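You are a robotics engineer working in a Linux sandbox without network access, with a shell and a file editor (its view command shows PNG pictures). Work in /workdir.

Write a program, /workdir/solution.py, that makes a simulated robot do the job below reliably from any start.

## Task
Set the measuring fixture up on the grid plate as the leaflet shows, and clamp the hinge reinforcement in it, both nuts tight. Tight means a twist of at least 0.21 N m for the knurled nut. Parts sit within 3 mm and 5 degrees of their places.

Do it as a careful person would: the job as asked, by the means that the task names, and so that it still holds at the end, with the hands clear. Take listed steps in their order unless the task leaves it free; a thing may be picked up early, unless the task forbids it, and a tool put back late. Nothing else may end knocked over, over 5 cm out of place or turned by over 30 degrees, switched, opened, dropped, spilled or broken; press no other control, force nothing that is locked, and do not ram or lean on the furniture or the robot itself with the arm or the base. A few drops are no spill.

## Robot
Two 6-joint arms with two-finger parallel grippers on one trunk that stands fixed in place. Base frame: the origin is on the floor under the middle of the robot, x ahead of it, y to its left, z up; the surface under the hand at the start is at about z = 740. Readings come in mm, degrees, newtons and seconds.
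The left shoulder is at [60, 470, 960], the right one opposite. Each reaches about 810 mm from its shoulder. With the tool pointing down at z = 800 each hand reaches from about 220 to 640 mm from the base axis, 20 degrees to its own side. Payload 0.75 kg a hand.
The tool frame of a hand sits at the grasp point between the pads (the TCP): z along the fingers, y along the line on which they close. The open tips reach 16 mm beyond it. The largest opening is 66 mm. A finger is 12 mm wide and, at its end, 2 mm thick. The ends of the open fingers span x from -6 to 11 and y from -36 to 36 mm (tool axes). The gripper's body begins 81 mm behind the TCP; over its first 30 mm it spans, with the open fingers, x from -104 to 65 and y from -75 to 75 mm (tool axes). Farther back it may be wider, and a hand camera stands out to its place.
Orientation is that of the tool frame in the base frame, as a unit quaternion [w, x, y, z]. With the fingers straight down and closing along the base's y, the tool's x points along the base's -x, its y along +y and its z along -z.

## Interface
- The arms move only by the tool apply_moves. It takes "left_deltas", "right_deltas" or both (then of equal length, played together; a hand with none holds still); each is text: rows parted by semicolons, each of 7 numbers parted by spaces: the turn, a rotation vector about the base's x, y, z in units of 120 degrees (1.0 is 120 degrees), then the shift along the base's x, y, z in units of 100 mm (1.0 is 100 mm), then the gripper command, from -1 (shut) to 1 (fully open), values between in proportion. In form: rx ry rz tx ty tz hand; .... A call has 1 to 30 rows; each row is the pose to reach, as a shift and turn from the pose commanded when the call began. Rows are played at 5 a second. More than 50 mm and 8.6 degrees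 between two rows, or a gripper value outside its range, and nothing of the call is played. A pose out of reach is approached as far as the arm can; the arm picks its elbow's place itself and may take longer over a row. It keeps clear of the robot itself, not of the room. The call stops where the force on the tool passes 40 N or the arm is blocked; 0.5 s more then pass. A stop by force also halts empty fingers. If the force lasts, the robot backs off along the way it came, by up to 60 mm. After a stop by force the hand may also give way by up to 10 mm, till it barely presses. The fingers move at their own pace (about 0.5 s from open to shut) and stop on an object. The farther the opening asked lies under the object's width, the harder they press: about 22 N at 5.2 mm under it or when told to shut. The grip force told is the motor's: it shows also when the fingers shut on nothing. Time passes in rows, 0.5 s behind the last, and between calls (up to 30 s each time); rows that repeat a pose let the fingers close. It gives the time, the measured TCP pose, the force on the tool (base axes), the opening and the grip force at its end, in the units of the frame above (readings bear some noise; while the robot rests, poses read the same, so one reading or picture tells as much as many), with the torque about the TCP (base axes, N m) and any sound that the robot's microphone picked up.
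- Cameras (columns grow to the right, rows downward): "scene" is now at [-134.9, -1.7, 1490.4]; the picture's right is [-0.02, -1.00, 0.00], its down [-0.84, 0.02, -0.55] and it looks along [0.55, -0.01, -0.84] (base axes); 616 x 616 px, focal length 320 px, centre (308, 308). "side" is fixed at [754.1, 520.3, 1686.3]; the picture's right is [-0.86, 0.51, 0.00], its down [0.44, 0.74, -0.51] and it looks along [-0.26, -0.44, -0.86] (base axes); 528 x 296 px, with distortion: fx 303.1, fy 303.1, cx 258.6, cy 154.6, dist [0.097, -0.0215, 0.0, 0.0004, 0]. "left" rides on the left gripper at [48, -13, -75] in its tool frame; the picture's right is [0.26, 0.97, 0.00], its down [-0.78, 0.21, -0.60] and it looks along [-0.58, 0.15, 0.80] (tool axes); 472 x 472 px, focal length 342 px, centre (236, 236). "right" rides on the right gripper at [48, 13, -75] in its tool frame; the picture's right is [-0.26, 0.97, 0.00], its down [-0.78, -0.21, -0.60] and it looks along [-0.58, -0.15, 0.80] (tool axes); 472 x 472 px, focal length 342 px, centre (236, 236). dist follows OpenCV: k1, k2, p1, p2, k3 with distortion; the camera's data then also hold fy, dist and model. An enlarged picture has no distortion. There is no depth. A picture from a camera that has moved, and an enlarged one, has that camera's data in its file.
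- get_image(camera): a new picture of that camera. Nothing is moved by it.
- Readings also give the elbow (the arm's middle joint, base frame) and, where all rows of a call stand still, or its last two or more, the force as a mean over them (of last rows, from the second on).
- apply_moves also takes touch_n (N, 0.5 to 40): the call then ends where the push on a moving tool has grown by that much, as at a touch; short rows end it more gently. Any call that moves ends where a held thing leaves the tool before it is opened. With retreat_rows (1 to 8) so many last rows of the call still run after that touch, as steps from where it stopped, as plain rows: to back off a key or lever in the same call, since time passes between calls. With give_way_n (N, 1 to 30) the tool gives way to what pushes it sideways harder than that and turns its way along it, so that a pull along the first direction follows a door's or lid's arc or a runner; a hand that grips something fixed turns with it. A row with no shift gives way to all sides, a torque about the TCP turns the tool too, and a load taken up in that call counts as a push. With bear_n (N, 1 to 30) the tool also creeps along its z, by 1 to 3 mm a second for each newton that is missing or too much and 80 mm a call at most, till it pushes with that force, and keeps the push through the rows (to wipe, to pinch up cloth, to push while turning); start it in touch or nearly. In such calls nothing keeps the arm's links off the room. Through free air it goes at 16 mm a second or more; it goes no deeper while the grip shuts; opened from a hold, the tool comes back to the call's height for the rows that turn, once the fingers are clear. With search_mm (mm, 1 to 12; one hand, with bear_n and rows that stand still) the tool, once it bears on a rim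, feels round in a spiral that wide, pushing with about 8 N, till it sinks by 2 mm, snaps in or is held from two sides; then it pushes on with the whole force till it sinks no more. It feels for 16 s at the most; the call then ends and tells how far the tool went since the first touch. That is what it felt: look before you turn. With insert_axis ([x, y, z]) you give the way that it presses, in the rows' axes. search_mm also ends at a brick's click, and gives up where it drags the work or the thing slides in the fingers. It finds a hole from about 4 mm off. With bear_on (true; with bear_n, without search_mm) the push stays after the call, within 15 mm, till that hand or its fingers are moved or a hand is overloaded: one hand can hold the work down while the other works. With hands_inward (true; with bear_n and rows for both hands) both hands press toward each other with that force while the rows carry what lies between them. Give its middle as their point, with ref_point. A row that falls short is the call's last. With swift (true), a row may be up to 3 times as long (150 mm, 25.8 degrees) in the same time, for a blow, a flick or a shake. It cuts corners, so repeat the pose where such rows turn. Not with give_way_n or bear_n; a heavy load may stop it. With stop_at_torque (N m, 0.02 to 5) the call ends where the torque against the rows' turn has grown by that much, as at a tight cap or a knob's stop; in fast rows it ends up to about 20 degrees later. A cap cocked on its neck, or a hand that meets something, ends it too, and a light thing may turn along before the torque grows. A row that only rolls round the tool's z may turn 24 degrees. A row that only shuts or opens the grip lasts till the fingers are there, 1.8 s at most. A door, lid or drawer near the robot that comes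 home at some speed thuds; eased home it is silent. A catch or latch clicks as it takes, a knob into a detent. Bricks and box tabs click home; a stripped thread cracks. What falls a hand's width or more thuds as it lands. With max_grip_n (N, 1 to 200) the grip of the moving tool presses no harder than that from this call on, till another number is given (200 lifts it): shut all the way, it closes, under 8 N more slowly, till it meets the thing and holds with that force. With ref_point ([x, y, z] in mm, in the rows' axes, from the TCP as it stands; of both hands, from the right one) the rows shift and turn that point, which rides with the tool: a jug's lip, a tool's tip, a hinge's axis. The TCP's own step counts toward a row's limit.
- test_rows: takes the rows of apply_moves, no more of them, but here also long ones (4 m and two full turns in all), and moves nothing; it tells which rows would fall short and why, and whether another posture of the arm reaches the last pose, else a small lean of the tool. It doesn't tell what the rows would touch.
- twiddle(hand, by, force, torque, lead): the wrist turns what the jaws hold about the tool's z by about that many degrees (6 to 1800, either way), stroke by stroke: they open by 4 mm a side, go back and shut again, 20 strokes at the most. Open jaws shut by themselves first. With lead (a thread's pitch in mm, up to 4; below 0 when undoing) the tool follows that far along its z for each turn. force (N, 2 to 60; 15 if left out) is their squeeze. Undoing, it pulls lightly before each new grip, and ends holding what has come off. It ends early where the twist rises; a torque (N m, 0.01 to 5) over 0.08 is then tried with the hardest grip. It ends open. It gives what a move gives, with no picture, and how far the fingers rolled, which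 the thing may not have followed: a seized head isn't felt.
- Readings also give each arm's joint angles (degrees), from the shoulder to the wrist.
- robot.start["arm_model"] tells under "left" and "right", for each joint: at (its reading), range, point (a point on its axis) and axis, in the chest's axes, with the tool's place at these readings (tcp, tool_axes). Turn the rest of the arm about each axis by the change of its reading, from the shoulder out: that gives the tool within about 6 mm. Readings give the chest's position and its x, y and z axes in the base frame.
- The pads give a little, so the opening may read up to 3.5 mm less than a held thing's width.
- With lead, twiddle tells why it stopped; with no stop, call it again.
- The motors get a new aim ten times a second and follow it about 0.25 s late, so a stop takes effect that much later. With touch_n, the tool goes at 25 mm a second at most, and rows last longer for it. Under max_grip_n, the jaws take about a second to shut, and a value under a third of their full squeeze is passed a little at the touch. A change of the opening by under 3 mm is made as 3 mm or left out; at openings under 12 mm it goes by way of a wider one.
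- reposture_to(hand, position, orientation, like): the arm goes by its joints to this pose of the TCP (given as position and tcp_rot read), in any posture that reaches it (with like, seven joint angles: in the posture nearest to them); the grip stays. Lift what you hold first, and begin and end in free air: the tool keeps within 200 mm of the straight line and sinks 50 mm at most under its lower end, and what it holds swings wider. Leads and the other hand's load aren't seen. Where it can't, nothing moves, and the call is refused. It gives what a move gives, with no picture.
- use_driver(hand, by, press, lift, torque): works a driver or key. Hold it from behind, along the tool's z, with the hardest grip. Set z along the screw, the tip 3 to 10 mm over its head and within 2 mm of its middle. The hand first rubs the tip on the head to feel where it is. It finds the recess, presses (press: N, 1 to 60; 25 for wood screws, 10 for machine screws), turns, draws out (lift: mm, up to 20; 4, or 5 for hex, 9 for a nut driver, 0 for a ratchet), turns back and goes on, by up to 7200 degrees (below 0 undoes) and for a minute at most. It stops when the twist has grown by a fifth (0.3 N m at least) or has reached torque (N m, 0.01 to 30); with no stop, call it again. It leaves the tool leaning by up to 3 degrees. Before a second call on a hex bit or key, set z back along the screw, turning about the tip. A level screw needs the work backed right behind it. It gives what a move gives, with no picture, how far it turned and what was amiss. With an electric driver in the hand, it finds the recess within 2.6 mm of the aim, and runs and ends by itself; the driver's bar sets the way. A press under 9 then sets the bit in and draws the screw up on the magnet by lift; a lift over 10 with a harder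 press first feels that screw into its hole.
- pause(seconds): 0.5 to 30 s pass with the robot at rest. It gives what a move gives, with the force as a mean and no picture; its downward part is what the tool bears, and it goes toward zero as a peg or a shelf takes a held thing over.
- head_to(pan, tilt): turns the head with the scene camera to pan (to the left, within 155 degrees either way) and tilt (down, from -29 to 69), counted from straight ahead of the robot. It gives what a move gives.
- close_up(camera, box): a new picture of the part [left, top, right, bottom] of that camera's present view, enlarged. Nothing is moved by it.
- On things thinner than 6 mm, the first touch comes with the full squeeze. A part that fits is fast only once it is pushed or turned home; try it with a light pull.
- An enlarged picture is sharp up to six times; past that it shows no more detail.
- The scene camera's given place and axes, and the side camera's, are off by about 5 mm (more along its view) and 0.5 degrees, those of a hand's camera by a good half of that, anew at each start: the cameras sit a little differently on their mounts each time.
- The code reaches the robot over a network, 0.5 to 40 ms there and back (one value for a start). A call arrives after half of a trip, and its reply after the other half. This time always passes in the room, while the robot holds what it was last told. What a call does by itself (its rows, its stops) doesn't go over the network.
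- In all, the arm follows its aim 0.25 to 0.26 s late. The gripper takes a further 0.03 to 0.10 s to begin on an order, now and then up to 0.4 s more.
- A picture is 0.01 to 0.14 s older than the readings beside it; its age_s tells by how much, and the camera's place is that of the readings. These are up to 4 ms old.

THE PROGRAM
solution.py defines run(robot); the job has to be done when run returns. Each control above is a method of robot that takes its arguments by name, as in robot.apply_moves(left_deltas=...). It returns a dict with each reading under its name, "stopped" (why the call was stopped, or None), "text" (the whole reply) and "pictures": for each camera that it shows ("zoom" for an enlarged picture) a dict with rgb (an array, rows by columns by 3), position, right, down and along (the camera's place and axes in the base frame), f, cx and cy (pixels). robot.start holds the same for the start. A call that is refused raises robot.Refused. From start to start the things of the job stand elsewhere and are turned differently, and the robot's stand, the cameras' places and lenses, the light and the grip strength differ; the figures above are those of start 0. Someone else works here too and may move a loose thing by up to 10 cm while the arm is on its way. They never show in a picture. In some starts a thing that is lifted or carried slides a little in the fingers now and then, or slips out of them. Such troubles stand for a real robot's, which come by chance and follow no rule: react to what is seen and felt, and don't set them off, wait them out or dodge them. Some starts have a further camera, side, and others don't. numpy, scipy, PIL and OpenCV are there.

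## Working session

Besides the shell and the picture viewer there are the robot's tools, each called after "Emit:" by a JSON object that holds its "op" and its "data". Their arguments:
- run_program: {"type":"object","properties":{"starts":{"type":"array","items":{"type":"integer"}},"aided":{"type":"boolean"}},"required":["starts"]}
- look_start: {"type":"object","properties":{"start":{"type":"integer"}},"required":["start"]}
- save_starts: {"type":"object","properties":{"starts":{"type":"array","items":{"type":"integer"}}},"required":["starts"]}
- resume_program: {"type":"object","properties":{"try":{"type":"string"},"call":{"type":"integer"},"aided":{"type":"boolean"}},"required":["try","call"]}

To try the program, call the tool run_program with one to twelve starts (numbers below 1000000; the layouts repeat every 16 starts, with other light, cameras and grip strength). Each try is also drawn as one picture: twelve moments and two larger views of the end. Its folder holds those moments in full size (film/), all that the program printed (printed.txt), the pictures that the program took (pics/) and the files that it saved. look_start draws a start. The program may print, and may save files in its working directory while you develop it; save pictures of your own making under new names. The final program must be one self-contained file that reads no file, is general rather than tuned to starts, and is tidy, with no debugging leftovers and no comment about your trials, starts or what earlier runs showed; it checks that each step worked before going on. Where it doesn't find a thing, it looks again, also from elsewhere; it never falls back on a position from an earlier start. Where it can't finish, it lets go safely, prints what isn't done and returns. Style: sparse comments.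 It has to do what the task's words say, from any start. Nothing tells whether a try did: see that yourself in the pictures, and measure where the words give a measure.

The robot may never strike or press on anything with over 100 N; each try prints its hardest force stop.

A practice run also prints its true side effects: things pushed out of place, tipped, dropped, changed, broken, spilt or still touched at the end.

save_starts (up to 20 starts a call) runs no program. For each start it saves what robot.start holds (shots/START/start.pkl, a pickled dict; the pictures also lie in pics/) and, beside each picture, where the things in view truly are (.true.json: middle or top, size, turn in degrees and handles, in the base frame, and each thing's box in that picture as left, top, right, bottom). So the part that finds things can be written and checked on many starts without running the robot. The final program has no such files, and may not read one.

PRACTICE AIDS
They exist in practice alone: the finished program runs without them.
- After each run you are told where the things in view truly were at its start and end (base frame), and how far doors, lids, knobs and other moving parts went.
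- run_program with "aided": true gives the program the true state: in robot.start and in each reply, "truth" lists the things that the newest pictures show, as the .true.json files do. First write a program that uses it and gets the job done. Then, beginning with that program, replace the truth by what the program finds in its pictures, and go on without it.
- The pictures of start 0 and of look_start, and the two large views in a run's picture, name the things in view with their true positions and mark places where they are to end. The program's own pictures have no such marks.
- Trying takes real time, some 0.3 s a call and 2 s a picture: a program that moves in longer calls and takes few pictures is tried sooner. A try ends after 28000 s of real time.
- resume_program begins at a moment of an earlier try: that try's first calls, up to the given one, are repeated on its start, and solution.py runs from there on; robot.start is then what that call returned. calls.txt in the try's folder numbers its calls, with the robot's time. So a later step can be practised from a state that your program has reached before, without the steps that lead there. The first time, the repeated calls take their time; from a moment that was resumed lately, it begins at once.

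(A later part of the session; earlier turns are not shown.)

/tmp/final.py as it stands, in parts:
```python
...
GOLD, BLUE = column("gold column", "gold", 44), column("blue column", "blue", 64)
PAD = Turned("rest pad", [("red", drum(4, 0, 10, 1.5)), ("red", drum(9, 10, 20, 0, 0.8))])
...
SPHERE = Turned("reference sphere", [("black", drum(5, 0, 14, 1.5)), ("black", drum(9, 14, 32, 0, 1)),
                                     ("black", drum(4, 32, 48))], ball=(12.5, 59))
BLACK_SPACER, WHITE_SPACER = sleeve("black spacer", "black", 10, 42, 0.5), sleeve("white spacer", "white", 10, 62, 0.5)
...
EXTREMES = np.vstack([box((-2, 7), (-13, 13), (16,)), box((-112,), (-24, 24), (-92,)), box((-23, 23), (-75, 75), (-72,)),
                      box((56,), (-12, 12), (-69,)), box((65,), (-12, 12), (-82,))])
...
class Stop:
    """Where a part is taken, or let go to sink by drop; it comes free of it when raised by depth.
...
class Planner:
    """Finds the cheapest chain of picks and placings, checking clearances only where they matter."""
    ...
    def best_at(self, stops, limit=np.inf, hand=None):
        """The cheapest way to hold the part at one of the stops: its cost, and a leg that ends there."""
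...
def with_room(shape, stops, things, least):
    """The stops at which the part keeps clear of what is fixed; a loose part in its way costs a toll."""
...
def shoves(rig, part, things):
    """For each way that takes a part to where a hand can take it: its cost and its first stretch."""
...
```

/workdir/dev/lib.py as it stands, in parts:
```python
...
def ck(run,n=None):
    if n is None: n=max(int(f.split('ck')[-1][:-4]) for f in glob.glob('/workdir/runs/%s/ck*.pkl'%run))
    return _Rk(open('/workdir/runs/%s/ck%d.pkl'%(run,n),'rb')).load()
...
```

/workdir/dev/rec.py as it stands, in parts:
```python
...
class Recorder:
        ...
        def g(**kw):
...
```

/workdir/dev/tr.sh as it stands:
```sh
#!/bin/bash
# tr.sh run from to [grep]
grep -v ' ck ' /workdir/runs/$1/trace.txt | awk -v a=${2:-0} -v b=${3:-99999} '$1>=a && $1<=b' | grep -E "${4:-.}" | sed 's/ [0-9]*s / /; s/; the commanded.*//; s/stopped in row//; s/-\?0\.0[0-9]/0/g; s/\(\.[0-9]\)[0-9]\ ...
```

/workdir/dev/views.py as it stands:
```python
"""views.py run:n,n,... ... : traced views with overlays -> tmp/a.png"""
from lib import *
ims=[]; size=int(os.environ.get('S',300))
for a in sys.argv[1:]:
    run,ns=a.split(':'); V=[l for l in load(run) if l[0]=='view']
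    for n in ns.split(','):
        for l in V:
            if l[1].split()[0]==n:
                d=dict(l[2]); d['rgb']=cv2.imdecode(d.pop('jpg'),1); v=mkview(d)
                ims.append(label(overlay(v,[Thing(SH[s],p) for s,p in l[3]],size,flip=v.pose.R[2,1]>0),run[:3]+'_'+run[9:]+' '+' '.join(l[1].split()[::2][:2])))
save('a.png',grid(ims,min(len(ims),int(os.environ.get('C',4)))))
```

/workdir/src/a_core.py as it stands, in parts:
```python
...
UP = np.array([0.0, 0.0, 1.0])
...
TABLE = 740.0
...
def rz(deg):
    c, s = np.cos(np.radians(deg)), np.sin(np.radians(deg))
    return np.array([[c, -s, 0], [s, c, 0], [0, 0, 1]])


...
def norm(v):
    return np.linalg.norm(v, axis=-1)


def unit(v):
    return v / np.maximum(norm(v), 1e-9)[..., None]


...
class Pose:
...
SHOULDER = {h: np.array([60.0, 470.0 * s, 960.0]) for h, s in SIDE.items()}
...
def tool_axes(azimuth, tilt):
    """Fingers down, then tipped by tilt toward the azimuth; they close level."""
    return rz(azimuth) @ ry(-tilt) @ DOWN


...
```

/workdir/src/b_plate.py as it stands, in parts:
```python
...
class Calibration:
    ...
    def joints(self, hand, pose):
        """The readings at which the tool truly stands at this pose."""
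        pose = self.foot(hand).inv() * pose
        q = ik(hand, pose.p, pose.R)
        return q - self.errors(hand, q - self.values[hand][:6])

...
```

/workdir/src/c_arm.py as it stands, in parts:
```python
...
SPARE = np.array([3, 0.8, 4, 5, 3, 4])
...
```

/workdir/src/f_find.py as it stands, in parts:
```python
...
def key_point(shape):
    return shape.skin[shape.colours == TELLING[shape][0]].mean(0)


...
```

```bash
cd /workdir; cat src/g_plan.py; cat dev/q6.py; sed -n 1,80p dev/lib.py
```

```text
# ---------------------------------------------------------------- keeping clear

HOVER = 60.0
JAW_PLAY = 12.0
SWEEP = {hand: Shape("sweep", [Solid(np.vstack([solid.corners, solid.corners - UP * HOVER])) for solid in palm.solids[:4]],
                     step=4.0) for hand, palm in PALM.items()}


def hand_bodies(hand, tool, gap, palms=PALM):
    return jaws(tool, gap) + [Thing(palms[hand], tool)]


class Obstacles:
    def __init__(self, things):
        self.bulky = [thing for thing in things if thing.shape.step >= 3] + [Thing(BODY, Pose())]
        self.points = np.vstack([thing.pose(thing.shape.skin) for thing in things if thing.shape.step < 3] + [UP])

    def clearance(self, bodies, least=25.0, table=True):
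        """The least gap between the bodies and these things, if it is under least."""
        for body in bodies:
            skin = body.pose(body.shape.skin)
            low, high = skin.min(0) - least, skin.max(0) + least
            near = self.points[((self.points > low) & (self.points < high)).all(1)]
            gaps = [body.distance(near).min()] if len(near) else []
            gaps += [thing.distance(skin).min() for thing in self.bulky
                     if thing.distance(body.middle) < body.shape.size + least]
            least = min([least] + gaps + [skin[:, 2].min() - TABLE] * table)
            if least < 0:
                break
        return least


def route(arm, goal, things, load, pace):
    """Joint angles that take the hand, and what it holds, clear of the things to the goal."""
    hand, calibration, obstacles = arm.hand, arm.rig.calibration, Obstacles(things)
    if goal is None:
        raise Trouble("the %s hand cannot reach" % hand)

    def room(q):
        tool = calibration.tool(hand, q)
        bodies = hand_bodies(hand, tool, arm.gap) + ([Thing(load.shape, tool * load.pose)] if load else [])
        return tool.p, obstacles.clearance(bodies)

    ends, checked = [room(arm.q), room(goal)], {}

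    def line(a, b, step):
        stops = [a, *arm.by_turns(a, b), b]
        return [q for start, end in zip(stops, stops[1:]) for q in joint_line(hand, start, end, step)]

    def clear(a, b, wanted):
        key = (a.tobytes(), b.tobytes(), wanted)
        if key not in checked:
            checked[key] = all(gap >= min(wanted, *(own - 1.5 + wanted / 130 * norm(at - end) for end, own in ends))
                               for at, gap in map(room, line(a, b, 14)))
        return checked[key]

    def detours(q):
        tool = calibration.tool(hand, q)
        back = unit((SHOULDER[hand] - tool.p) * [1, 1, 0])
        vias = [(rise + pull, arm.joints(tool.shifted(UP * rise + back * pull), SPARE))
                for rise, pull in ((30, 4), (60, 10), (100, 20), (60, 60), (150, 40), (110, 130), (220, 100), (170, 220))]
        return [(0, q)] + [via for via in vias if via[1] is not None]

    pairs = sorted(itertools.product(detours(arm.q), detours(goal)), key=lambda pair: pair[0][0] + pair[1][0])
    for wanted, ((_, first), (_, second)) in itertools.product((20, 12, 6), pairs):
        legs = [(a, b) for a, b in ((arm.q, first), (second, goal), (first, second)) if a is not b]
        if all(clear(a, b, wanted) for a, b in legs):
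            stops = [arm.q, first, second, goal]
            return [q for a, b in zip(stops, stops[1:]) if a is not b for q in line(a, b, pace) + [b]]
    raise Trouble("no clear way for the %s hand" % hand)


# ---------------------------------------------------------------- ways to hold a part

TIP = np.array([2.5, 0, 16])
PAD_FACE = Solid(np.vstack([box((-2, 7), (-1, 1), (15,)), box((-9, 13), (-1, 1), (-12,))]))
EXTREMES = np.vstack([box((-2, 7), (-13, 13), (16,)), box((-112,), (-24, 24), (-92,)), box((-23, 23), (-75, 75), (-72,)),
                      box((56,), (-12, 12), (-69,)), box((65,), (-12, 12), (-82,))])


@dataclass(eq=False)
class Hold:
    tool: Pose
    width: float
    cost: float


def handles(shape):
    """Where the jaws can close: their turn about z, the width, the middle plane's touching points, anchors, cost."""
    def barrel(width, low, high, cost=0.0):
        anchors = [high - 2, high - 5, low + 2] if high - low < 12 else [high - 5, high - 13, (low + high) / 2 - 3, low + 6]
        return 0, width, box((0,), (0,), np.arange(low + 0.5, high)), box((0,), (0,), anchors), cost

    if shape is FINGER:
        return [(0, 22, box(np.arange(-45.5, 0), (0,), np.arange(0.5, 10)), box((-38, -24, -10), (0,), (6.5, 9)), 0)]
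    if shape is HINGE:
        return [(90, 24, box((0,), np.arange(-12.5, 25), np.arange(2.5, 17)), box((0,), (-5, 4, 15), (10, 14)), 0),
                (0, 44, box(np.arange(-8.5, 9), (6,), np.arange(2.5, 17)), box((-4, 0, 4), (6,), (10, 14)), 0.3)]
    if shape is SPHERE:
        return [barrel(18, 14, 31), (0, 25, box((-3, 3), (0,), (56, 62)), box((0,), (0,), (59,)), 0.3)]
    return [barrel(*{GOLD: (22, 14, 43), BLUE: (22, 14, 63), PAD: (18, 10, 19.5), PIN: (18, 10, 20), NUT: (28, 4, 15.5),
                     BLACK_SPACER: (20, 1, 41), WHITE_SPACER: (20, 1, 61)}[shape])]


def bearing_span(points):
    """Over what length the pads bear on these points, given in the tool's frame."""
    touching = points[PAD_FACE.distance(points * [1, 0, 1]) < 0]
    return 3.5 * norm(touching.std(0)) if len(touching) > 2 else 0


@functools.cache
def holds_of(shape):
    """Holds in the part's frame; those of a turned part are tried at all spins about its axis."""
    turned, holds = isinstance(shape, Turned), []
    tilts, flips = (range(-180, 180, 5), (0,)) if turned else (range(-60, 61, 5), (0, 180))
    for yaw, width, face, anchors, cost in handles(shape):
        depths = (3, 8, 11, 13.5) if shape in (PAD, PIN, NUT) else (3, 9, 13)
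        for flip, tilt, anchor, depth in itertools.product(flips, tilts, anchors, depths):
            R = tool_axes(yaw + flip, tilt)
            tool = Pose(anchor - R @ [2.5, 0, depth], R)
            if abs(tilt) <= 60 and anchor[2] == anchors[:, 2].max() and np.ptp(face[:, 2]) > 7:
                tool = tool.raised(max(0, face[:, 2].min() + 2 - tool(EXTREMES[:4])[:, 2].min()))
            span = bearing_span(tool.local(face))
            skin = shape.skin[abs(tool.local(shape.skin)[:, 1]) > width / 2 + 0.3]
            bodies = [(jaw, skin) for jaw in jaws(tool, width) + jaws(tool, width + JAW_PLAY) if len(skin)]
            bodies += [(Thing(palm, tool), shape.skin) for palm in PALM.values()]
            if span >= 4.5 and all(body.distance(points).min() > 1.5 for body, points in bodies):
                lever = norm(np.cross(anchor - shape.middle, UP)) / 30
                holds.append(Hold(tool, width, cost + (6 / span) ** 2 + (depth / 25) ** 2 + lever ** 2))
    return holds


def spins_of(shape):
    return np.array([rz(spin) for spin in (range(0, 360, 10) if isinstance(shape, Turned) else (0,))])


# ---------------------------------------------------------------- planning a part's way

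BLOCKED = 9.0


@dataclass(eq=False)
class Stop:
    """Where a part is taken, or let go to sink by drop; it comes free of it when raised by depth.

    A part that lies askew by some degrees is turned into this pose by the closing jaws.
    With shove, the part is not let go here but moved on by that much, to push another one."""
    pose: Pose
    depth: float = 0.0
    toll: float = 0.0
    drop: float = 0.0
    seats: tuple = ()
    skew: float = 0.0
    shove: np.ndarray = None
    shoved: Thing = None

    @property
    def seat(self):
        return self.pose.raised(-self.drop)

    def opening(self, width):
        return min(OPEN, width + JAW_PLAY + 0.5 * abs(self.skew))


@dataclass(eq=False)
class Leg:
    hand: str
    hold: Hold
    pick: Pose
    place: Pose
    start: Stop
    stop: Stop


@dataclass(eq=False)
class Way:
    """The legs of a part, the room that they need, and the loose parts that stand in it."""
    cost: float
    part: Thing
    legs: list = ()
    room: list = ()
    blockers: list = ()


def split_loose(things):
    return [thing for thing in things if not thing.loose], [thing for thing in things if thing.loose]


class Planner:
    """Finds the cheapest chain of picks and placings, checking clearances only where they matter."""

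    def __init__(self, rig, part, things, holds=None):
        self.rig, self.part, self.shape = rig, part, part.shape
        self.things = [thing for thing in things if thing is not part]
        self.holds, self.spins = holds or holds_of(part.shape), spins_of(part.shape)
        self.R = self.spins @ np.array([hold.tool.R for hold in self.holds])[:, None]
        self.p = np.einsum("sij,hj->hsi", self.spins, [hold.tool.p for hold in self.holds])
        self.hold_costs = np.array([hold.cost for hold in self.holds])
        self.costs, self.least, self.confirmed, self.surroundings = {}, {}, set(), {}

    def rate(self, stop):
        """Lower bounds on the cost of each hand, hold and spin at a stop."""
        if stop not in self.costs:
            down = -self.R[..., 2] @ stop.pose.R[2]
            sideways = abs(self.R[..., 1] @ stop.pose.R[2])
            able = (down > 0.45) & (sideways < 0.45)
            R, p = stop.pose.R @ self.R[able], stop.pose(self.p[able])
            floor = stop.pose(self.shape.corners)[:, 2].min() + (stop.depth if self.shape in PEGS else 0)
            heights = R[:, 2] @ EXTREMES.T + p[:, 2:]
            height = heights[:, :4].min(1) - floor
            fixed = 2.2 * (1 - down[able]) + 8 * sideways[able] ** 2 + (np.maximum(3.5 - height, 0) / 2.5) ** 2
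            fixed[(height < 1.3) | (heights[:, 4:].min(1) < TABLE + 2)] = np.inf
            self.costs[stop] = np.full((2, *able.shape), np.inf, np.float32)
            for k, hand in enumerate(SIDE):
                self.costs[stop][k][able] = fixed + strain(ik(hand, p, R)) + self.rig.arms[hand].misgivings(p, R)
            self.least[stop] = self.costs[stop].min(2)
        return self.least[stop]

    def approach(self, stop, hand, tool, width):
        """The cost of the tight spots at this pose, the pose from which the open hand best comes in, and its bodies."""
        arm, best = self.rig.arms[hand], (np.inf, None, [])
        tools = [tool.shifted(stop.shove * t) for t in (0, 0.33, 0.67, 1)] if stop.shoved else [tool]
        if any(arm.joints(pose, SPARE) is None for pose in tools + [tool.raised(stop.depth + 16)]):
            return best
        if stop not in self.surroundings:
            near = [thing for thing in self.things if thing.distance(stop.pose.p) < 330]
            seats = [thing for thing in near if thing in stop.seats or thing.shape is PLATE]
            fixed, loose = split_loose([thing for thing in near if thing not in seats])
            self.surroundings[stop] = Obstacles(seats + [self.part] * bool(stop.skew)), Obstacles(fixed), Obstacles(loose)
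        seats, fixed, loose = self.surroundings[stop]
        for cost, palms, hover in ((0.7, PALM, tool.raised(0.8 * HOVER)), (0, SWEEP, tool * Pose(-UP * HOVER))):
            bodies = [body for pose in tools for body in hand_bodies(hand, pose, stop.opening(width), palms)]
            gap = fixed.clearance(bodies, 8, table=False)
            if gap < 2 or seats.clearance(bodies[:2], 2) < 1 or seats.clearance(bodies[2:], 4) < 3:
                break
            spare = loose.clearance(bodies, 9, table=False)
            cost += (8 - gap) ** 2 / 12 + (BLOCKED if spare < 3 else (9 - spare) ** 2 / 10)
            if cost < best[0] and arm.joints(hover, SPARE) is not None:
                best = cost, hover, bodies
        return best

    def tool(self, stop, k, h):
        spin = self.costs[stop][k, h].argmin()
        return stop.pose * Pose(self.p[h, spin], self.R[h, spin]), spin

    def confirm(self, stop, k, h):
        """Checks the best spin of a hold; True if that was done before."""
        tool, spin = self.tool(stop, k, h)
        if (stop, k, h, spin) in self.confirmed:
            return True
        self.confirmed.add((stop, k, h, spin))
        self.costs[stop][k, h, spin] += self.approach(stop, list(SIDE)[k], tool, self.holds[h].width)[0]
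        self.least[stop][k, h] = self.costs[stop][k, h].min()
        return False

    def best_at(self, stops, limit=np.inf, hand=None):
        """The cheapest way to hold the part at one of the stops: its cost, and a leg that ends there."""
        barred = np.array([[0 if hand in (None, own) else np.inf] for own in SIDE])
        costs = np.array([self.rate(stop) + stop.toll + self.hold_costs + barred for stop in stops])
        while costs.size and costs.min() < limit:
            s, k, h = np.unravel_index(costs.argmin(), costs.shape)
            if self.confirm(stops[s], k, h):
                return costs[s, k, h], Leg(list(SIDE)[k], self.holds[h], None, self.tool(stops[s], k, h)[0], None, stops[s])
            costs[s, k, h] = self.least[stops[s]][k, h] + stops[s].toll + self.hold_costs[h]
        return np.inf, None

    def cheapest(self, stops, table, first, last):
        """The best chain by the bounds as they stand: its cost and its (from, hand and hold, to).

        The stops before first are starts, those from last on are goals."""
        tolls, own = np.array([stop.toll for stop in stops]), np.tile(self.hold_costs, 2)
        sources, arrive, best, steps = np.arange(first), tolls, (np.inf, 0, 0), []
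        while len(sources) and len(steps) < 4:
            leaving = table[sources] + arrive[sources, None]
            totals = table + (leaving.min(0) + own)
            steps.append((totals.argmin(1), sources[leaving.argmin(0)]))
            arrive = totals.min(1) + tolls
            best = min(best, (arrive[last:].min(), len(steps), last + arrive[last:].argmin()))
            sources = first + np.flatnonzero(arrive[first:last] < best[0])
        chain, at = [], best[2]
        for chosen, sources in steps[:best[1]][::-1]:
            chain.insert(0, (sources[chosen[at]], chosen[at], at))
            at = chain[0][0]
        return best[0], chain

    def search(self, starts, stations, goals, limit=np.inf):
        """The best way that costs less than the limit."""
        stops = starts + stations + goals
        table = np.array([self.rate(stop).ravel() for stop in stops])
        for _ in range(900 if goals else 0):
            cost, chain = self.cheapest(stops, table, len(starts), len(starts + stations))
            if not cost < limit:
                break
            ends = [(s, *divmod(column, len(self.holds))) for a, column, b in chain for s in (a, b)]
            if all([self.confirm(stops[s], k, h) for s, k, h in ends]):
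                tools = [self.tool(stops[s], k, h)[0] for s, k, h in ends]
                return self.way(cost, [Leg(list(SIDE)[k], self.holds[h], *tools[2 * n:2 * n + 2], stops[a], stops[b])
                                       for n, ((a, k, h), (b, _, _)) in enumerate(zip(ends[::2], ends[1::2]))])
            for s, k, h in ends:
                for near in np.argsort(self.least[stops[s]][k] + self.hold_costs)[:5].tolist() + [h] * 8:
< truncated lines 303-312 >
...   for stop in [leg.stop] + [leg.start] * bool(leg.start.skew)]
        room = [Thing(body.shape, body.pose, placed=True) for body in room]
        blockers = [thing for thing in self.things if thing.loose and Obstacles([thing]).clearance(room, 4, table=False) < 3]
        return Way(cost, self.part, legs, room, blockers)


def with_room(shape, stops, things, least):
    """The stops at which the part keeps clear of what is fixed; a loose part in its way costs a toll."""
    fixed, loose = map(Obstacles, split_loose(things))
    kept = []
    for stop in stops:
        bodies = [Thing(shape, stop.pose.raised(rise)) for rise in (stop.depth + 10 * bool(stop.depth), 30)]
        if fixed.clearance(bodies, least + 1, table=False) > least:
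            spare = loose.clearance(bodies + [Thing(shape, stop.pose)], 12, table=False)
            stop.toll += BLOCKED if spare < 3 else (12 - spare) ** 2 / 20
            kept.append(stop)
    return kept


def starts_of(part, things):
    """The part as it lies, end for end if that looks the same, and as the jaws could turn it."""
    shape, poses = part.shape, [part.pose]
    if shape in REVERSIBLE and isinstance(shape, Turned):
        poses.append(part.pose * Pose(UP * shape.height, rx(180)))
    stops = [Stop(pose, part.depth, seats=tuple(thing for thing in things if part.depth and thing.placed
                                                and thing.distance(part.pose.p) < 12)) for pose in poses]
    if part.depth or (isinstance(shape, Turned) and not 45 < part.pose.lean < 135):
        return stops
    pivot = part.pose(handles(shape)[0][2].mean(0))
    skewed = [Stop(pose.turned(rz(skew), pivot), toll=1.5 + (skew / 16) ** 2, skew=skew)
              for pose in poses for skew in (-30, -22, -12, 12, 22, 30)]
    return stops + with_room(shape, skewed, [thing for thing in things if thing is not part], 3)


def free_spots(shape, things, count):
    """Well spread places on the table with room for a part and a hand around it, and how good each is."""
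    spots = box(np.arange(280, 650, 25), np.arange(-550, 551, 25), (TABLE,))
    room = np.min([thing.distance(spots + UP * z) for thing in things for z in (10, 35)], axis=0) - shape.size
    room = np.minimum(room, spots[:, 0] - 235 - shape.size)
    reach = np.array([norm(spots[:, :2] - shoulder[:2]) for shoulder in SHOULDER.values()])
    merit = np.minimum(room, 55) - 0.3 * np.maximum(reach.max(0) - 560, 0).clip(0, 100) - 0.3 * abs(reach.min(0) - 480)
    chosen = []
    for k in np.argsort(-merit):
        if room[k] > 12 and all(norm(spots[k] - spots[other]) > 70 for other in chosen):
            chosen.append(k)
    return [(spots[k], ((55 - min(room[k], 55)) / 30) ** 2) for k in chosen[:count]]


def table_stops(shape, things, count=4):
    """Places on the table where a part may be put down."""
    if shape is HINGE:
        spots = [(spot, 0) for spot in box(np.arange(290, 600, 40), np.arange(-480, 481, 40), (TABLE,))
                 if min(thing.distance(spot + 10 * UP) for thing in things if not thing.loose) > 45]
        ways = [(rz(yaw), 4.0) for yaw in range(0, 360, 20)]
    elif shape is FINGER:
        spots, ways = free_spots(shape, things, count), [(rz(yaw), 4.0) for yaw in range(0, 360, 15)]
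    else:
        spots = free_spots(shape, things, count)
        ways = [(np.eye(3), 6.0 if shape in PEGS else 4.0)] + [(rz(yaw) @ lying(shape), 8.0) for yaw in range(0, 360, 30)]
    return with_room(shape, [Stop(resting(shape, R, spot, TABLE), toll=toll + cramped)
                             for spot, cramped in spots for R, toll in ways], things, 8)


def hole_stops(shape, things, plate):
    """The plate's holes that the fixture does not need."""
    needed = np.vstack([*RINGS.values(), GRID[3, [1, 4]]])
    return with_room(shape, [Stop(plate * Pose(hole - UP * PEGS[shape]), PEGS[shape], 4.0)
                             for hole in HOLES if shape in PEGS and norm(needed - hole).min() > 1], things, 8)


def plan(rig, part, things, goals):
    """The best way for a part to one of the goals, if need be by way of places where it is taken anew."""
    planner, others = Planner(rig, part, things), [thing for thing in things if thing is not part]
    starts = starts_of(part, things)
    if planner.best_at(starts)[1] is None:
        return Way(np.inf, part)
    direct = planner.search(starts, [], goals)
    if direct.cost < 7.5:
        return direct
    stations = table_stops(part.shape, others) + hole_stops(part.shape, others, rig.calibration.plate)
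    return min(direct, planner.search(starts, stations, goals, direct.cost), key=lambda way: way.cost)


def shoves(rig, part, things):
    """For each way that takes a part to where a hand can take it: its cost and its first stretch."""
    obstacles, found = Obstacles([thing for thing in things if thing is not part]), []
    planner, least = Planner(rig, part, things, holds_of(part.shape)[::2]), min(6, obstacles.clearance([part], table=False) - 1)
    for way in circle(1, count=24)[1:]:
        options = [(np.inf, 0)]
        for distance in range(20, 190, 20):
            moved = part.pose.shifted(way * distance)
            if obstacles.clearance([Thing(part.shape, moved)], 7, table=False) < least or moved.p[0] > 850:
                break
            if distance / 60 < min(options)[0]:
                options.append((planner.best_at([Stop(moved)], 8)[0] * 1.5 + distance / 60, distance))
        cost, distance = min(options)
        found += [(cost, way * min(distance, 60))] * bool(np.isfinite(cost))
    return found


def plan_nudge(rig, part, things, shifts):
    """The best way to push a part that no hand can take with the shut fingertips."""
    skin = part.pose(part.shape.skin)
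    level, options = skin[:, 2].min(), []
    low = skin[skin[:, 2] < level + 16] - part.middle
    R = np.array([tool_axes(azimuth, tilt) for azimuth in range(0, 360, 15) for tilt in (0, 15, 30, 40, 50)])
    tips = R @ TIP - UP * (3.5 + 4.5 * abs(R[:, 2, :1]))
    for (cost, by), share, run_up, hand in itertools.product(shifts, (0, -0.45, 0.45, -0.8, 0.8), (9, 15), SIDE):
        way = unit(by)
        side = np.cross(UP, way)
        aside = share * abs(low @ side).max()
        touched = low[abs(low @ side - aside) < 4]
        if len(touched):
            start = np.r_[(part.middle + aside * side + way * ((touched @ way).min() - run_up))[:2], level]
            p, shove = start - tips, by + way * (run_up - 3)
            costs = cost + 3 * share ** 2 + run_up / 30 + 1 + R[:, 2, 2] + rig.arms[hand].misgivings(p, R)
            costs += np.maximum(strain(ik(hand, p, R)), strain(ik(hand, p + shove, R)))
            options += [(costs[k], hand, Pose(p[k], R[k]), shove) for k in np.argsort(costs)[:12] if np.isfinite(costs[k])]
    obstacles, own = Obstacles([thing for thing in things if thing is not part]), Obstacles([part])
    for cost, hand, tool, shove in sorted(options, key=lambda option: option[0]):
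        down, along = [tool.raised(rise) for rise in (0, 20, 45)], [tool.shifted(shove * t) for t in (0.33, 0.67, 1)]
        poses = down + along + [along[-1].raised(45)]
        if (all(obstacles.clearance(hand_bodies(hand, pose, 0), 2) >= 2 for pose in poses)
                and all(own.clearance(hand_bodies(hand, pose, 0), 2) >= 2 for pose in down)
                and all(rig.arms[hand].joints(pose, SPARE) is not None for pose in poses)):
            return Way(cost, part, [Leg(hand, None, tool, tool, None, Stop(part.pose, shove=shove, shoved=part))])
    return Way(np.inf, part)


def plan_shove(rig, part, things):
    """The best way to push a part that no hand can take; beyond the fingertips' reach, with a tall part held by its top."""
    points, shifts = part.pose(part.shape.skin), shoves(rig, part, things)
    best = plan_nudge(rig, part, things, shifts)
    centre = part.pose(key_point(part.shape)) * [1, 1, 0] + UP * (TABLE + 4)
    for pusher in things:
        if pusher.loose and pusher is not part and pusher.shape in (WHITE_SPACER, BLUE, SPHERE):
            goals = []
            for (cost, by), aside in itertools.product(shifts, (0, -6, 6)):
                way, side = unit(by), np.cross(UP, unit(by))
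                behind = points[abs((points - centre) @ side - aside) < 11]
                start = centre + aside * side + way * (((behind - centre) @ way).min() - 17)
                goals.append(Stop(Pose(start), toll=cost + 5 + abs(aside) / 3, shove=by + 7 * way, shoved=part))
            goals = with_room(pusher.shape, goals, [thing for thing in things if thing not in (part, pusher)], 4)
            found = Planner(rig, pusher, things).search(starts_of(pusher, things), [], goals, best.cost)
            best = found if found.legs and not found.blockers else best
    return best


def movable(rig, part, things):
    """Whether a hand can take a part, or push it to where it can be taken."""
    return bool(Planner(rig, part, things).best_at(starts_of(part, things), 16)[1]
                or plan_nudge(rig, part, things, shoves(rig, part, things)).legs)
from lib import *
import lib,time
lib.trace=lambda *a,**k:print('  ',*a)
job=ck('046_start19',727); cell=job.cell; cell.verify=lambda t:None
part=[t for t in cell.things if t.shape is PIN and t.loose][0]
for k in range(5):
    t=time.time(); step=job.open_steps()[0]
    p,leg=job.choose(step,job.goal(step)); job.reachable.discard(p)
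    print(step.shape.name,'->',p.shape.name,np.round(p.middle),leg.stop.pose.p.round(),leg.stop.shove,time.time()-t)
    if leg.hold is None: p.pose=p.pose.shifted(leg.stop.shove*.85)
    else: p.pose,p.depth=leg.stop.seat,leg.stop.depth+leg.stop.drop
    if leg.stop.drop: job.accept(step,p)
import glob,os,pickle,sys
_here=os.path.dirname(os.path.abspath(__file__))
exec(compile(''.join(open(f).read() for f in sorted(glob.glob(_here+'/../src/*.py'))),'all_src','exec'))
np.set_printoptions(precision=2, suppress=True, linewidth=200)
def save(name,rgb): cv2.imwrite('/workdir/tmp/'+name,np.ascontiguousarray(rgb[...,::-1]))
def grid(ims,cols):
    h=max(i.shape[0] for i in ims);w=max(i.shape[1] for i in ims)
    M=np.zeros((((len(ims)+cols-1)//cols)*h,cols*w,3),np.uint8)
    for k,i in enumerate(ims): M[k//cols*h:k//cols*h+i.shape[0],k%cols*w:k%cols*w+i.shape[1]]=i
    return M
def load(d):
    f=open(('/workdir/runs/' if '/' not in d else '')+d+'/log.pkl','rb'); L=[]
    while True:
        try: L.append(_Un(f).load())
        except (EOFError,pickle.UnpicklingError): return L
def mkview(d):
    v=View.__new__(View); v.__dict__.update(d); return v
class _Un(pickle.Unpickler):
    def persistent_load(s,i): return Pose(i[1],np.array(i[2]))
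def rect(v,o,ex,ey,w,h,s=8,step=5,gam=.7):
    xs=np.arange(w[0]*s,w[1]*s)/s; ys=np.arange(h[1]*s,h[0]*s,-1)/s
    P=o+xs[None,:,None]*ex+ys[:,None,None]*ey
    im=sample(v.rgb,v.project(P)); im=(255*(im/255.)**gam).astype(np.uint8).copy()
    for x in range(int(np.ceil(w[0]/step))*step,int(w[1]),step):
        c=int((x-w[0])*s); im[::4,c]=(255,255,0); cv2.putText(im,str(x),(c+1,im.shape[0]-3),0,.33,(255,0,0),1)
    for y in range(int(np.ceil(h[0]/step))*step,int(h[1]),step):
        r=min(int((h[1]-y)*s),im.shape[0]-1); im[r,::4]=(255,255,0); cv2.putText(im,str(y),(0,r-2),0,.33,(255,0,0),1)
    return im
def side(v,X,w,h,s=8,step=5):
    d=np.r_[X[:2]-v.pose.p[:2],0]; d/=norm(d); return rect(v,np.r_[X[:2],0],np.cross(d,UP),UP,w,h,s,step)
def top(v,X,zz,w,h,s=8,yaw=0,step=5): return rect(v,np.r_[X[:2],zz],rz(yaw)@[0,-1,0],rz(yaw)@[1,0,0],w,h,s,step)
def survey_data(d):
    """calibration, scene views by name, hand views of parts, truth"""
    d=glob.glob('/workdir/runs/00[67]_start%s'%d)[0]
    vals,pp,pR,sp,sR=pickle.load(open('/workdir/tmp/cal9.pkl','rb'))[d]
    cal=Calibration(Pose(pp,pR)); cal.values=vals; S={}; H=[]; T=None
    for l in load(d):
        if l[0]!='view': continue
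        v=mkview(l[2])
        if isinstance(l[1],str):
            v.pose=Pose(sp,sR); S.setdefault(l[1],[]).append(v); T=T or l[3]
        else:
            v.pose=cal.tool(l[1][1],l[1][2])*cal.mount(l[1][1]); v.info=l[1]; v.tool=cal.tool(l[1][1],l[1][2]); H.append(v)
    return cal,S,H,T
LAY=[0,1,2,4,7,9,10,11,12,13,14,15]
KIND={'gold':GOLD,'blue':BLUE,'pad':PAD,'pin':PIN,'sphere':SPHERE,'black':BLACK_SPACER,'white':WHITE_SPACER,'nut':NUT,'finger':FINGER,'hinge':HINGE}
def kind(name): return [v for k,v in KIND.items() if k in name][0]
def overlay(v,things,size=400,hiding=(),flip=True,gam=.75):
    k=size/max(v.size); im=cv2.resize((255*(np.clip(v.rgb,0,255)/255.)**gam).astype(np.uint8),None,fx=k,fy=k,interpolation=cv2.INTER_CUBIC)
    for t in things:
        for u in outline(t.shape,t.pose,v,hiding)[1]: cv2.circle(im,tuple(int(x) for x in np.round(((u+.5)*k-.5)*8)),5,(255,0,255),-1,cv2.LINE_AA,3)
    return np.ascontiguousarray(im[::-1,::-1] if flip else im)
def label(im,s): cv2.putText(im,s,(3,14),0,.45,(0,0,0),3); cv2.putText(im,s,(3,14),0,.45,(255,255,0),1); return im
SH={s.name:s for s in [*PARTS,*RACKS,PLATE,STUD,LEAFLET]}
class FakeArm(Arm):
    def __init__(s,rig,hand): s.rig,s.hand=rig,hand; p=Pose([250,520*SIDE[hand],1020],tool_axes(15*SIDE[hand],0)); s.q=ik(hand,p.p,p.R); s.gap=66; s.setbacks=[]
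class FakeRig:
    def __init__(s,plate): s.calibration=Calibration(plate); s.arms={h:FakeArm(s,h) for h in SIDE}
def layout(L):
    things=[Thing(SH[n],Pose(p,R),placed=pl) for n,p,R,pl in pickle.load(open('/workdir/tmp/layouts.pkl','rb'))[L]]
    return FakeRig(things[0].pose),things
def tilt_of(p): return round(float(np.degrees(np.arccos(-p.R[2,2]))*np.sign(-p.R[2,0])))
def scatter(xs,ys,cols,xr,yr,size=260,title=''):
    im=np.full((size,size,3),255,np.uint8); f=lambda x,y:(int((x-xr[0])/(xr[1]-xr[0])*size),int((yr[1]-y)/(yr[1]-yr[0])*size))
    cv2.line(im,f(xr[0],0),f(xr[1],0),(150,)*3); cv2.line(im,f(0,yr[0]),f(0,yr[1]),(150,)*3); cv2.line(im,f(0,0),f(xr[1],xr[1]),(200,)*3); cv2.rectangle(im,(0,0),(size-1,size-1),(0,0,0))
    for x,y,c in zip(xs,ys,cols): cv2.circle(im,f(x,y),2,c,-1)
    return label(im,title)
class _Rk(pickle.Unpickler):
    def persistent_load(s,i): return {'shape':lambda:SH[i[1]],'robot':lambda:None,'class':lambda:globals()[i[1]],'rgb':lambda:None}[i[0]]()
def ck(run,n=None):
    if n is None: n=max(int(f.split('ck')[-1][:-4]) for f in glob.glob('/workdir/runs/%s/ck*.pkl'%run))
    return _Rk(open('/workdir/runs/%s/ck%d.pkl'%(run,n),'rb')).load()
def trace(*a,**k): pass
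def checkpoint(*a): pass
def tool_at(run,n,hand,cell): return cell.rig.calibration.tool(hand,read_joints([l for l in load(run) if l[0]=='apply_moves' and l[3]<=n][-1][2],hand))
def all_views(run,lo=0,hi=99999):
    """(call, camera, view) of the pictures that the program took, with calibrated poses"""
    import json
    cell=ck(run).cell; fs=[f for f in sorted(glob.glob('/workdir/runs/%s/pics/*.png'%run),key=lambda f:int(os.path.basename(f).split('_')[0])) if not os.path.basename(f).startswith('000')]
    out=[]; last=None; k=0
```

```bash
cd /workdir; grep ' ck ' runs/047_start61/trace.txt | tail -8; grep ' ck ' runs/047_start62/trace.txt | tail -8; ls runs/047_start61 | head -20; dev/tr.sh 047_start62 960 1400 'STOP|=====|TROUBLE|inspect|found|gone|strokes' | head -40; cat runs/047_start62/printed.txt | tail
```

```text
325 414s ck 325
340 437s ck 340
357 457s ck 357
404 505s ck 404
410 514s ck 410
416 523s ck 416
422 532s ck 422
428 540s ck 428
1365 2324s ck 1365
1374 2344s ck 1374
1407 2383s ck 1407
1443 2449s ck 1443
1449 2462s ck 1449
1455 2472s ck 1455
1461 2481s ck 1461
1467 2491s ck 1467
calls.txt
ck104.pkl
ck140.pkl
ck187.pkl
ck225.pkl
ck265.pkl
ck314.pkl
ck325.pkl
ck340.pkl
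ck357.pkl
ck404.pkl
ck410.pkl
ck416.pkl
ck422.pkl
ck428.pkl
ck62.pkl
film
film.png
log.pkl
pics
984 STOP  4 (right hand): the force on the tool passed its limit at 40 N (the readings are from after the stop)
1046 STOP  5 (right hand): the force on the tool passed its limit at 40 N (the readings are from after the stop)
1059 STOP  6 (right hand): the torque grew by the amount asked
1064 STOP  6 (right hand): the torque grew by the amount asked
1173 ===== knurled nut 2.1 ((right 25)) 0
1204 inspect clamp finger [-0.5 -0.5 0] 0 0.4 0.8
1204 strokes right 30 25
1301 STOP  6 (right hand): the torque grew by the amount asked
1326 STOP  7 (right hand): the torque grew by the amount asked
1351 STOP  8 (right hand): the torque grew by the amount asked
1356 STOP  8 (right hand): the torque grew by the amount asked
1367 inspect clamp finger [-0.8 0 0.7] -0.7 0 0.9
1370 inspect clamp finger [-0.2 -0.5 0.2] -0.4 0 0.9
1374 ===== reference sphere 0.7 ((left 15)) 0
Not done: the right reference sphere is not in its place.
The last trouble: no way was found to take the reference sphere.
A nut is down and was turned with the whole grip, but its twist was not felt.
```

```bash
cd /workdir; dev/tr.sh 047_start62 1374 1500 | tail -22; dev/tr.sh 047_start62 0 1374 '=====' | head -40; cat > dev/q7.py <<'E'
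from lib import *
import lib,time
for run,n,sh in (('047_start61',410,PAD),('047_start62',1455,SPHERE)):
    job=ck(run,n); cell=job.cell
    for t in cell.things: print('  ',t.shape.name,np.round(t.middle),round(t.pose.lean),t.placed)
    part=[t for t in cell.things if t.shape is sh and t.loose][0]
    print(part.pose.p,part.pose.R[:,2])
    print('shoves',[(round(c,1),b.round()) for c,b in shoves(job.rig,part,cell.things)])
E
cd dev; python3 q7.py
```

```text
1403 look [0 0 -0.4] 0.7 0.8
1407 ===== reference sphere 12.5 ((left 55) (right 5)) 0
1409 look [0.7 1.0 0.5] 0.2 0.7
1412 look [0.2 0.2 0.6] 0 0.7
1414 settle [-0.3 0.7 -0.5]
1416 grasp [23.3 0.5 26.4] 23.4 21.9
1419 in hand 0.7 [-0.2 0.2 -0.6] [0.3 -0.2 -0.5]
1419 span (0)
1420 STOP  5 (left hand): the held thing left the tool
1426 TROUBLE the reference sphere has left the hand
1431 inspect reference sphere [-4.3 -9.7 9.2] -135.9 13.0 0.1
1443 found 1 0 ((reference sphere [749 158 751] 86))
1445 inspect reference sphere [0.4 0 0] 0.4 85.1 0.7
1445 TROUBLE no way was found to take the reference sphere
1451 inspect reference sphere [0.2 0.2 0.3] 0.5 85.2 0.7
1451 TROUBLE no way was found to take the reference sphere
1457 inspect reference sphere [0.4 0.2 0.2] 0.3 85.1 0.6
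1457 TROUBLE no way was found to take the reference sphere
1463 inspect reference sphere [0.3 0 0.1] 0.3 85.1 0.6
1463 TROUBLE no way was found to take the reference sphere
1469 inspect reference sphere [0.6 0.1 0.1] 0.2 85.1 0.6
1469 TROUBLE no way was found to take the reference sphere
62 ===== shove knurled nut 16.2 white spacer [33.5 -58.0 0]
97 ===== gold column 2.1 ((right 35)) 0
127 ===== locating pin 8.3 ((right 30)) 0
152 ===== gold column 1.2 ((right 30)) 0
206 ===== blue column 6.5 ((left 40) (right 15)) 0
236 ===== blue column 0.2 ((right 15)) 0
266 ===== blue column 11.2 ((left 55) (right 5)) 0
302 ===== blue column 0 ((right 5)) 0
330 ===== rest pad 3.9 ((left 45)) 0
361 ===== rest pad 2.7 ((right 35)) 0
363 ===== rest pad 17.8 ((right 35) (right 60)) 0
390 ===== rest pad 5.3 ((right 60)) 0
426 ===== locating pin 2.2 ((left 30)) 0
441 ===== knurled nut 11.2 ((right 50)) 0
466 ===== locating pin 1.6 ((right 30)) 0
506 ===== locating pin 14.6 ((left 11) (right 60)) 0
534 ===== locating pin 4.5 ((right 60)) 0
573 ===== black spacer 4.4 ((right 45)) 0
602 ===== white spacer 1.7 ((right 35)) 0
635 ===== hinge reinforcement 7.5 ((right 20) (right 30)) 0
664 ===== hinge reinforcement 2.0 ((right 30)) 0
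704 ===== clamp finger 7.2 ((right 50)) 0
737 ===== clamp finger 2.0 ((right 20)) 0
766 ===== knurled nut 4.4 ((right 45)) 0
1173 ===== knurled nut 2.1 ((right 25)) 0
1374 ===== reference sphere 0.7 ((left 15)) 0
   plate [532.  69. 750.] 0 True
   stud [607. 144. 781.] 0 True
   stud [607.  -6. 801.] 0 True
   leaflet [817.  32. 870.] 0 False
   wide rack [592. 369. 751.] 0 False
   narrow rack [462. 369. 751.] 0 False
   clamp finger [285. -82. 745.] 0 False
   clamp finger [ 535. -191.  745.] 0 False
   black spacer [ 419. -139.  761.] 0 False
   blue column [507.  -6. 778.] 0 True
   hinge reinforcement [ 635. -327.  755.] 0 False
   rest pad [557. 144. 790.] 0 True
   gold column [507. 144. 768.] 0 True
   blue column [557.  -6. 778.] 0 True
   gold column [557. 144. 768.] 0 True
   white spacer [354.  29. 771.] 0 False
   locating pin [703. 400. 756.] 0 False
   reference sphere [518. 507. 776.] 0 False
   knurled nut [ 509. -435.  748.] 0 False
   reference sphere [567. 496. 776.] 0 False
   knurled nut [ 657. -172.  748.] 0 False
   locating pin [360. 201. 749.] 90 False
   rest pad [720. 212. 749.] 90 False
[723.67 221.42 748.99] [-0.41 -0.91 -0.  ]
shoves [(np.float64(6.8), array([-52.,  30.,   0.]))]
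   plate [534. -82. 750.] 0 True
   stud [609.  -8. 781.] 0 True
   stud [ 609. -158.  801.] 0 True
   leaflet [ 830. -107.  870.] 0 False
   wide rack [596. 217. 751.] 0 False
   narrow rack [466. 218. 751.] 0 False
   clamp finger [586.  -7. 807.] 0 True
   clamp finger [ 586. -157.  827.] 0 True
   black spacer [609.  -8. 781.] 0 True
   white spacer [ 609. -158.  791.] 0 True
   blue column [ 559. -157.  778.] 0 True
   blue column [ 509. -157.  778.] 0 True
   rest pad [ 559. -157.  810.] 0 True
   rest pad [559.  -7. 790.] 0 True
   hinge reinforcement [534. -82. 815.] 0 True
   gold column [509.  -7. 768.] 0 True
   gold column [559.  -7. 768.] 0 True
   knurled nut [ 609. -158.  840.] 0 True
   reference sphere [460.  43. 782.] 0 True
   locating pin [509.  -7. 796.] 0 True
   locating pin [ 509. -157.  816.] 0 True
   knurled nut [609.  -8. 820.] 0 True
   reference sphere [749. 158. 751.] 86 False
[758.32 192.56 747.88] [-0.25 -0.96  0.08]
shoves [(np.float64(12.0), array([-16.,  58.,   0.]))]
```

View /workdir/runs/047_start62/film.png

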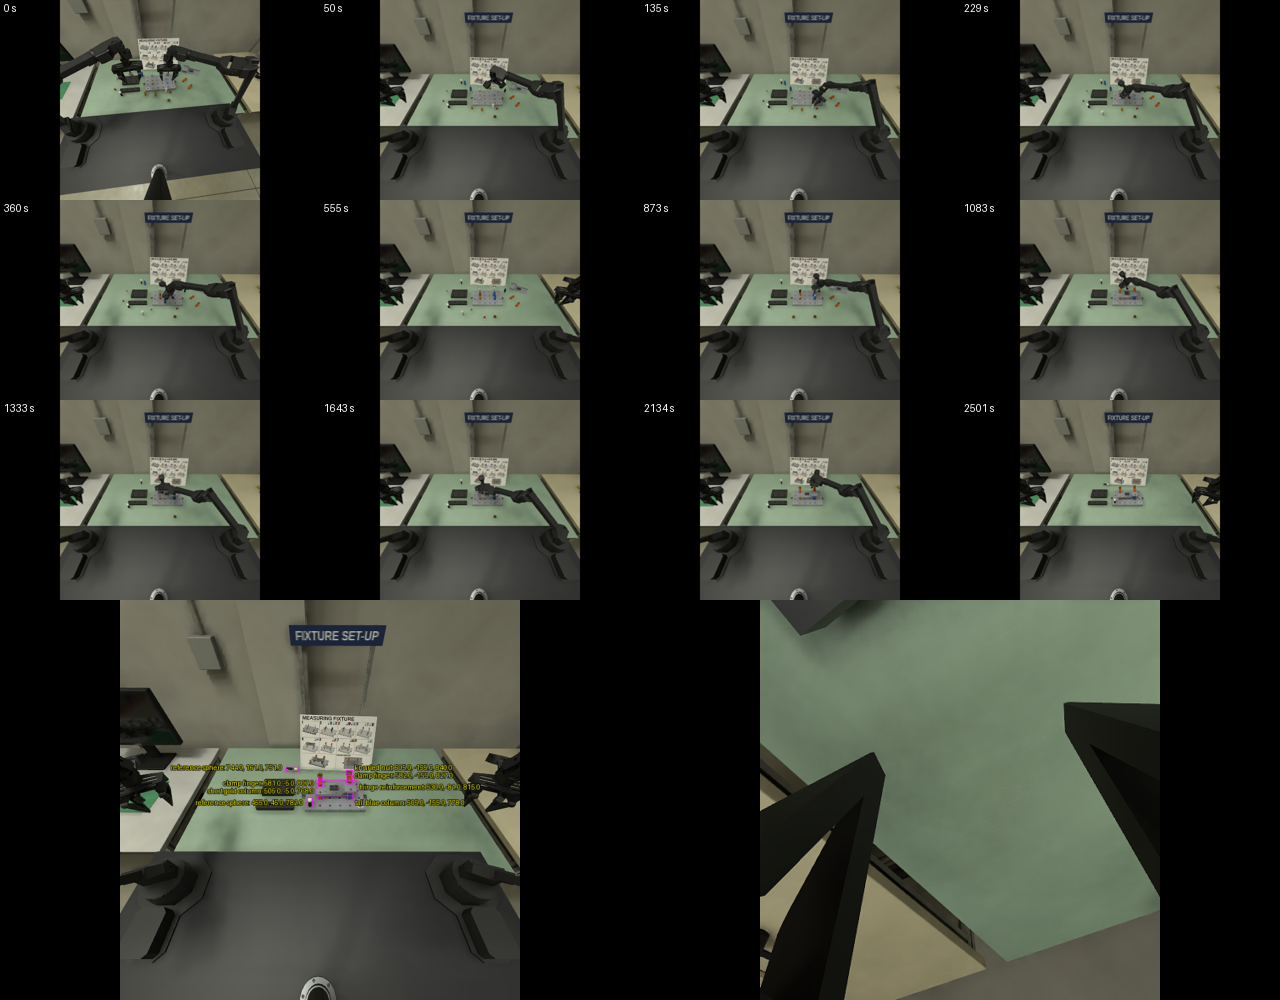

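```bash
cd /workdir/dev; S=260 C=5 python3 views.py 047_start61:287,291,296,300,307,310,316,319,330,342; cat > q8.py <<'E'
from lib import *
job=ck('047_start61',410); rig=job.rig
for z in (745,760,780,800):
    row=[]
    for tilt in (30,45,55,60,70,80,90):
        r=max([r for r in range(500,900,2) if rig.arms['left'].joints(Pose(SHOULDER['left']*[1,1,0]+rz(-20)@[r,0,z],tool_axes(-20,tilt)),SPARE) is not None] or [0])
        low=(tool_axes(-20,tilt)@EXTREMES[4:].T)[2].min()+z-TABLE
        row.append((tilt,r,round(low)))
    print(z,row)
print(SPARE)
cell=job.cell; things=cell.things
part=[t for t in things if t.shape is PAD and t.loose][0]
shifts=shoves(rig,part,things)
points=part.pose(part.shape.skin); centre = part.pose(key_point(part.shape)) * [1, 1, 0] + UP * (TABLE + 4)
for pusher in things:
    if pusher.loose and pusher is not part and pusher.shape in (WHITE_SPACER, BLUE, SPHERE):
        goals = []
        for (cost, by), aside in itertools.product(shifts, (0, -6, 6)):
            way, side = unit(by), np.cross(UP, unit(by))
            behind = points[abs((points - centre) @ side - aside) < 11]
            start = centre + aside * side + way * (((behind - centre) @ way).min() - 17)
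            goals.append(Stop(Pose(start), toll=cost + 5 + abs(aside) / 3, shove=by + 7 * way, shoved=part))
        goals = with_room(pusher.shape, goals, [thing for thing in things if thing not in (part, pusher)], 4)
        P=Planner(rig,pusher,things)
        print(pusher.shape.name,[(g.pose.p.round(),round(norm(g.pose.p[:2]-SHOULDER['left'][:2])),P.best_at([g])[0]) for g in goals])
E
python3 q8.py; sed -n '/^def ik/,/^class Arm/p' ../src/*.py | head -90
```

```text
745 [(30, 684, 37), (45, 712, 14), (55, 0, -1), (60, 0, -10), (70, 0, -28), (80, 0, -45), (90, 0, -60)]
760 [(30, 686, 52), (45, 720, 29), (55, 0, 14), (60, 0, 5), (70, 0, -13), (80, 0, -30), (90, 0, -45)]
780 [(30, 688, 72), (45, 726, 49), (55, 738, 34), (60, 0, 25), (70, 0, 7), (80, 0, -10), (90, 0, -25)]
800 [(30, 688, 92), (45, 728, 69), (55, 746, 54), (60, 0, 45), (70, 0, 27), (80, 0, 10), (90, 0, -5)]
[3.  0.8 4.  5.  3.  4. ]
white spacer []
reference sphere []
reference sphere []
def ik(hand, p, R):
    """Joint angles, elbow up and wrist bent down, for one or many poses; out of reach the arm is straight."""
    s, w = SIDE[hand], p - HAND * R[..., 2] - SHOULDER[hand]
    a, offset = norm(UPPER_ARM), np.arctan2(UPPER_ARM[0], UPPER_ARM[2])
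    c = np.clip(((w * w).sum(-1) - a * a - FOREARM ** 2) / (2 * a * FOREARM), -1, 1)
    q1, q3 = np.arctan2(w[..., 1], w[..., 0]), np.arccos(c) + offset
    q2 = np.arctan2(norm(w[..., :2]), w[..., 2]) - np.arctan2(FOREARM * np.sqrt(1 - c * c), a + FOREARM * c) - offset
    rise = q2 + q3
    forward = np.stack([np.cos(q1) * np.sin(rise), np.sin(q1) * np.sin(rise), np.cos(rise)], -1)
    aside = np.stack([-np.sin(q1), np.cos(q1), 0 * q1], -1)
    M = np.stack([forward, aside, np.cross(forward, aside)], -2) @ R @ FLANGE.T
    return np.degrees(np.stack([-s * q1, q2, q3, -s * np.arctan2(M[..., 1, 0], -M[..., 2, 0]),
                                np.arccos(np.clip(M[..., 0, 0], -1, 1)), -s * np.arctan2(M[..., 0, 1], M[..., 0, 2])], -1))


def jacobian(hand, q):
    """Shift (mm) and turn (degrees) of the tool for one degree of each joint."""
    tool, points, axes = chain(hand, q)
    return np.vstack([np.radians(np.cross(axes, tool.p - points)).T, axes.T])


def gravity_torques(hand, q):
    tool, points, axes = chain(hand, q)
    base, elbow, wrist = points[0], points[2], points[4]
    x, z = tool.R[:, 0], tool.R[:, 2]
    centres = np.array([base + 0.73 * (elbow - base), elbow + 0.35 * (wrist - elbow),
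                        elbow + 0.84 * (wrist - elbow), wrist + 47 * z,
                        wrist + 95 * z - 34 * x, wrist + 150 * z])
    masses = np.array([0.79, 0.32, 0.41, 0.115, 0.42, 0.17])
    carried = np.array([1, 2, 3, 4, 5, 5])[None, :] >= np.arange(6)[:, None]
    levers = ((centres[None] - points[:, None]) * (carried * masses)[..., None]).sum(1)
    return (np.cross(levers, -0.00981 * UP) * axes).sum(1)


def read_pose(reply, hand):
    w, x, y, z = reply[hand + "_tcp_rot"]
    return Pose(reply[hand + "_position"], Rotation.from_quat([x, y, z, w]).as_matrix())


def read_joints(reply, hand):
    """The joint readings, sharpened by the finer reading of the tool's place."""
    q = np.delete(np.array(reply[hand + "_joint angles"], float), 2)
    seen, have = read_pose(reply, hand), fk(hand, q)
    miss = np.r_[seen.p - have.p, turn_of(seen.R @ have.R.T)]
    weights = 1 / np.array([0.1, 0.1, 0.1, 0.05, 0.05, 0.05])
    A = np.vstack([jacobian(hand, q) * weights[:, None], np.eye(6) / 0.05])
    return q + np.linalg.lstsq(A, np.r_[miss * weights, np.zeros(6)], rcond=None)[0]


def tool_axes(azimuth, tilt):
    """Fingers down, then tipped by tilt toward the azimuth; they close level."""
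    return rz(azimuth) @ ry(-tilt) @ DOWN


def azimuth_from(hand, point):
    return heading(np.asarray(point) - SHOULDER[hand])


# ---------------------------------------------------------------- pictures

class View:
    """A picture with the pose of its camera (x right, y down, z along)."""

    def __init__(self, picture):
        self.rgb = np.asarray(picture["rgb"])[..., :3]
        self.f = float(picture["f"])
        self.centre = np.array([picture["cx"], picture["cy"]], float) - 0.5
        self.size = np.array(self.rgb.shape[1::-1])
        axes = np.column_stack([picture["right"], picture["down"], picture["along"]])
        self.pose = Pose(picture["position"], orthonormal(axes))

    def project(self, points, pose=None):
        X = (pose or self.pose).local(points)
        return self.centre + self.f * X[..., :2] / np.maximum(X[..., 2:], 1.0)

    def rays(self, uv):
        xy = (np.asarray(uv, float) - self.centre) / self.f
        return np.concatenate([xy, np.ones_like(xy[..., :1])], -1) @ self.pose.R.T

    def on_level(self, uv, z):
        d = self.rays(uv)
        return self.pose.p + d * ((z - self.pose.p[2]) / np.minimum(d[..., 2], -1e-6))[..., None]

    def inside(self, uv, margin=0):
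        return ((uv >= margin) & (uv <= self.size - 1 - margin)).all(-1)


def sample(image, uv):
    flat = np.asarray(uv, np.float32).reshape(-1, uv.shape[-2], 2)
    values = cv2.remap(image, flat, None, cv2.INTER_LINEAR, borderMode=cv2.BORDER_REPLICATE)
```

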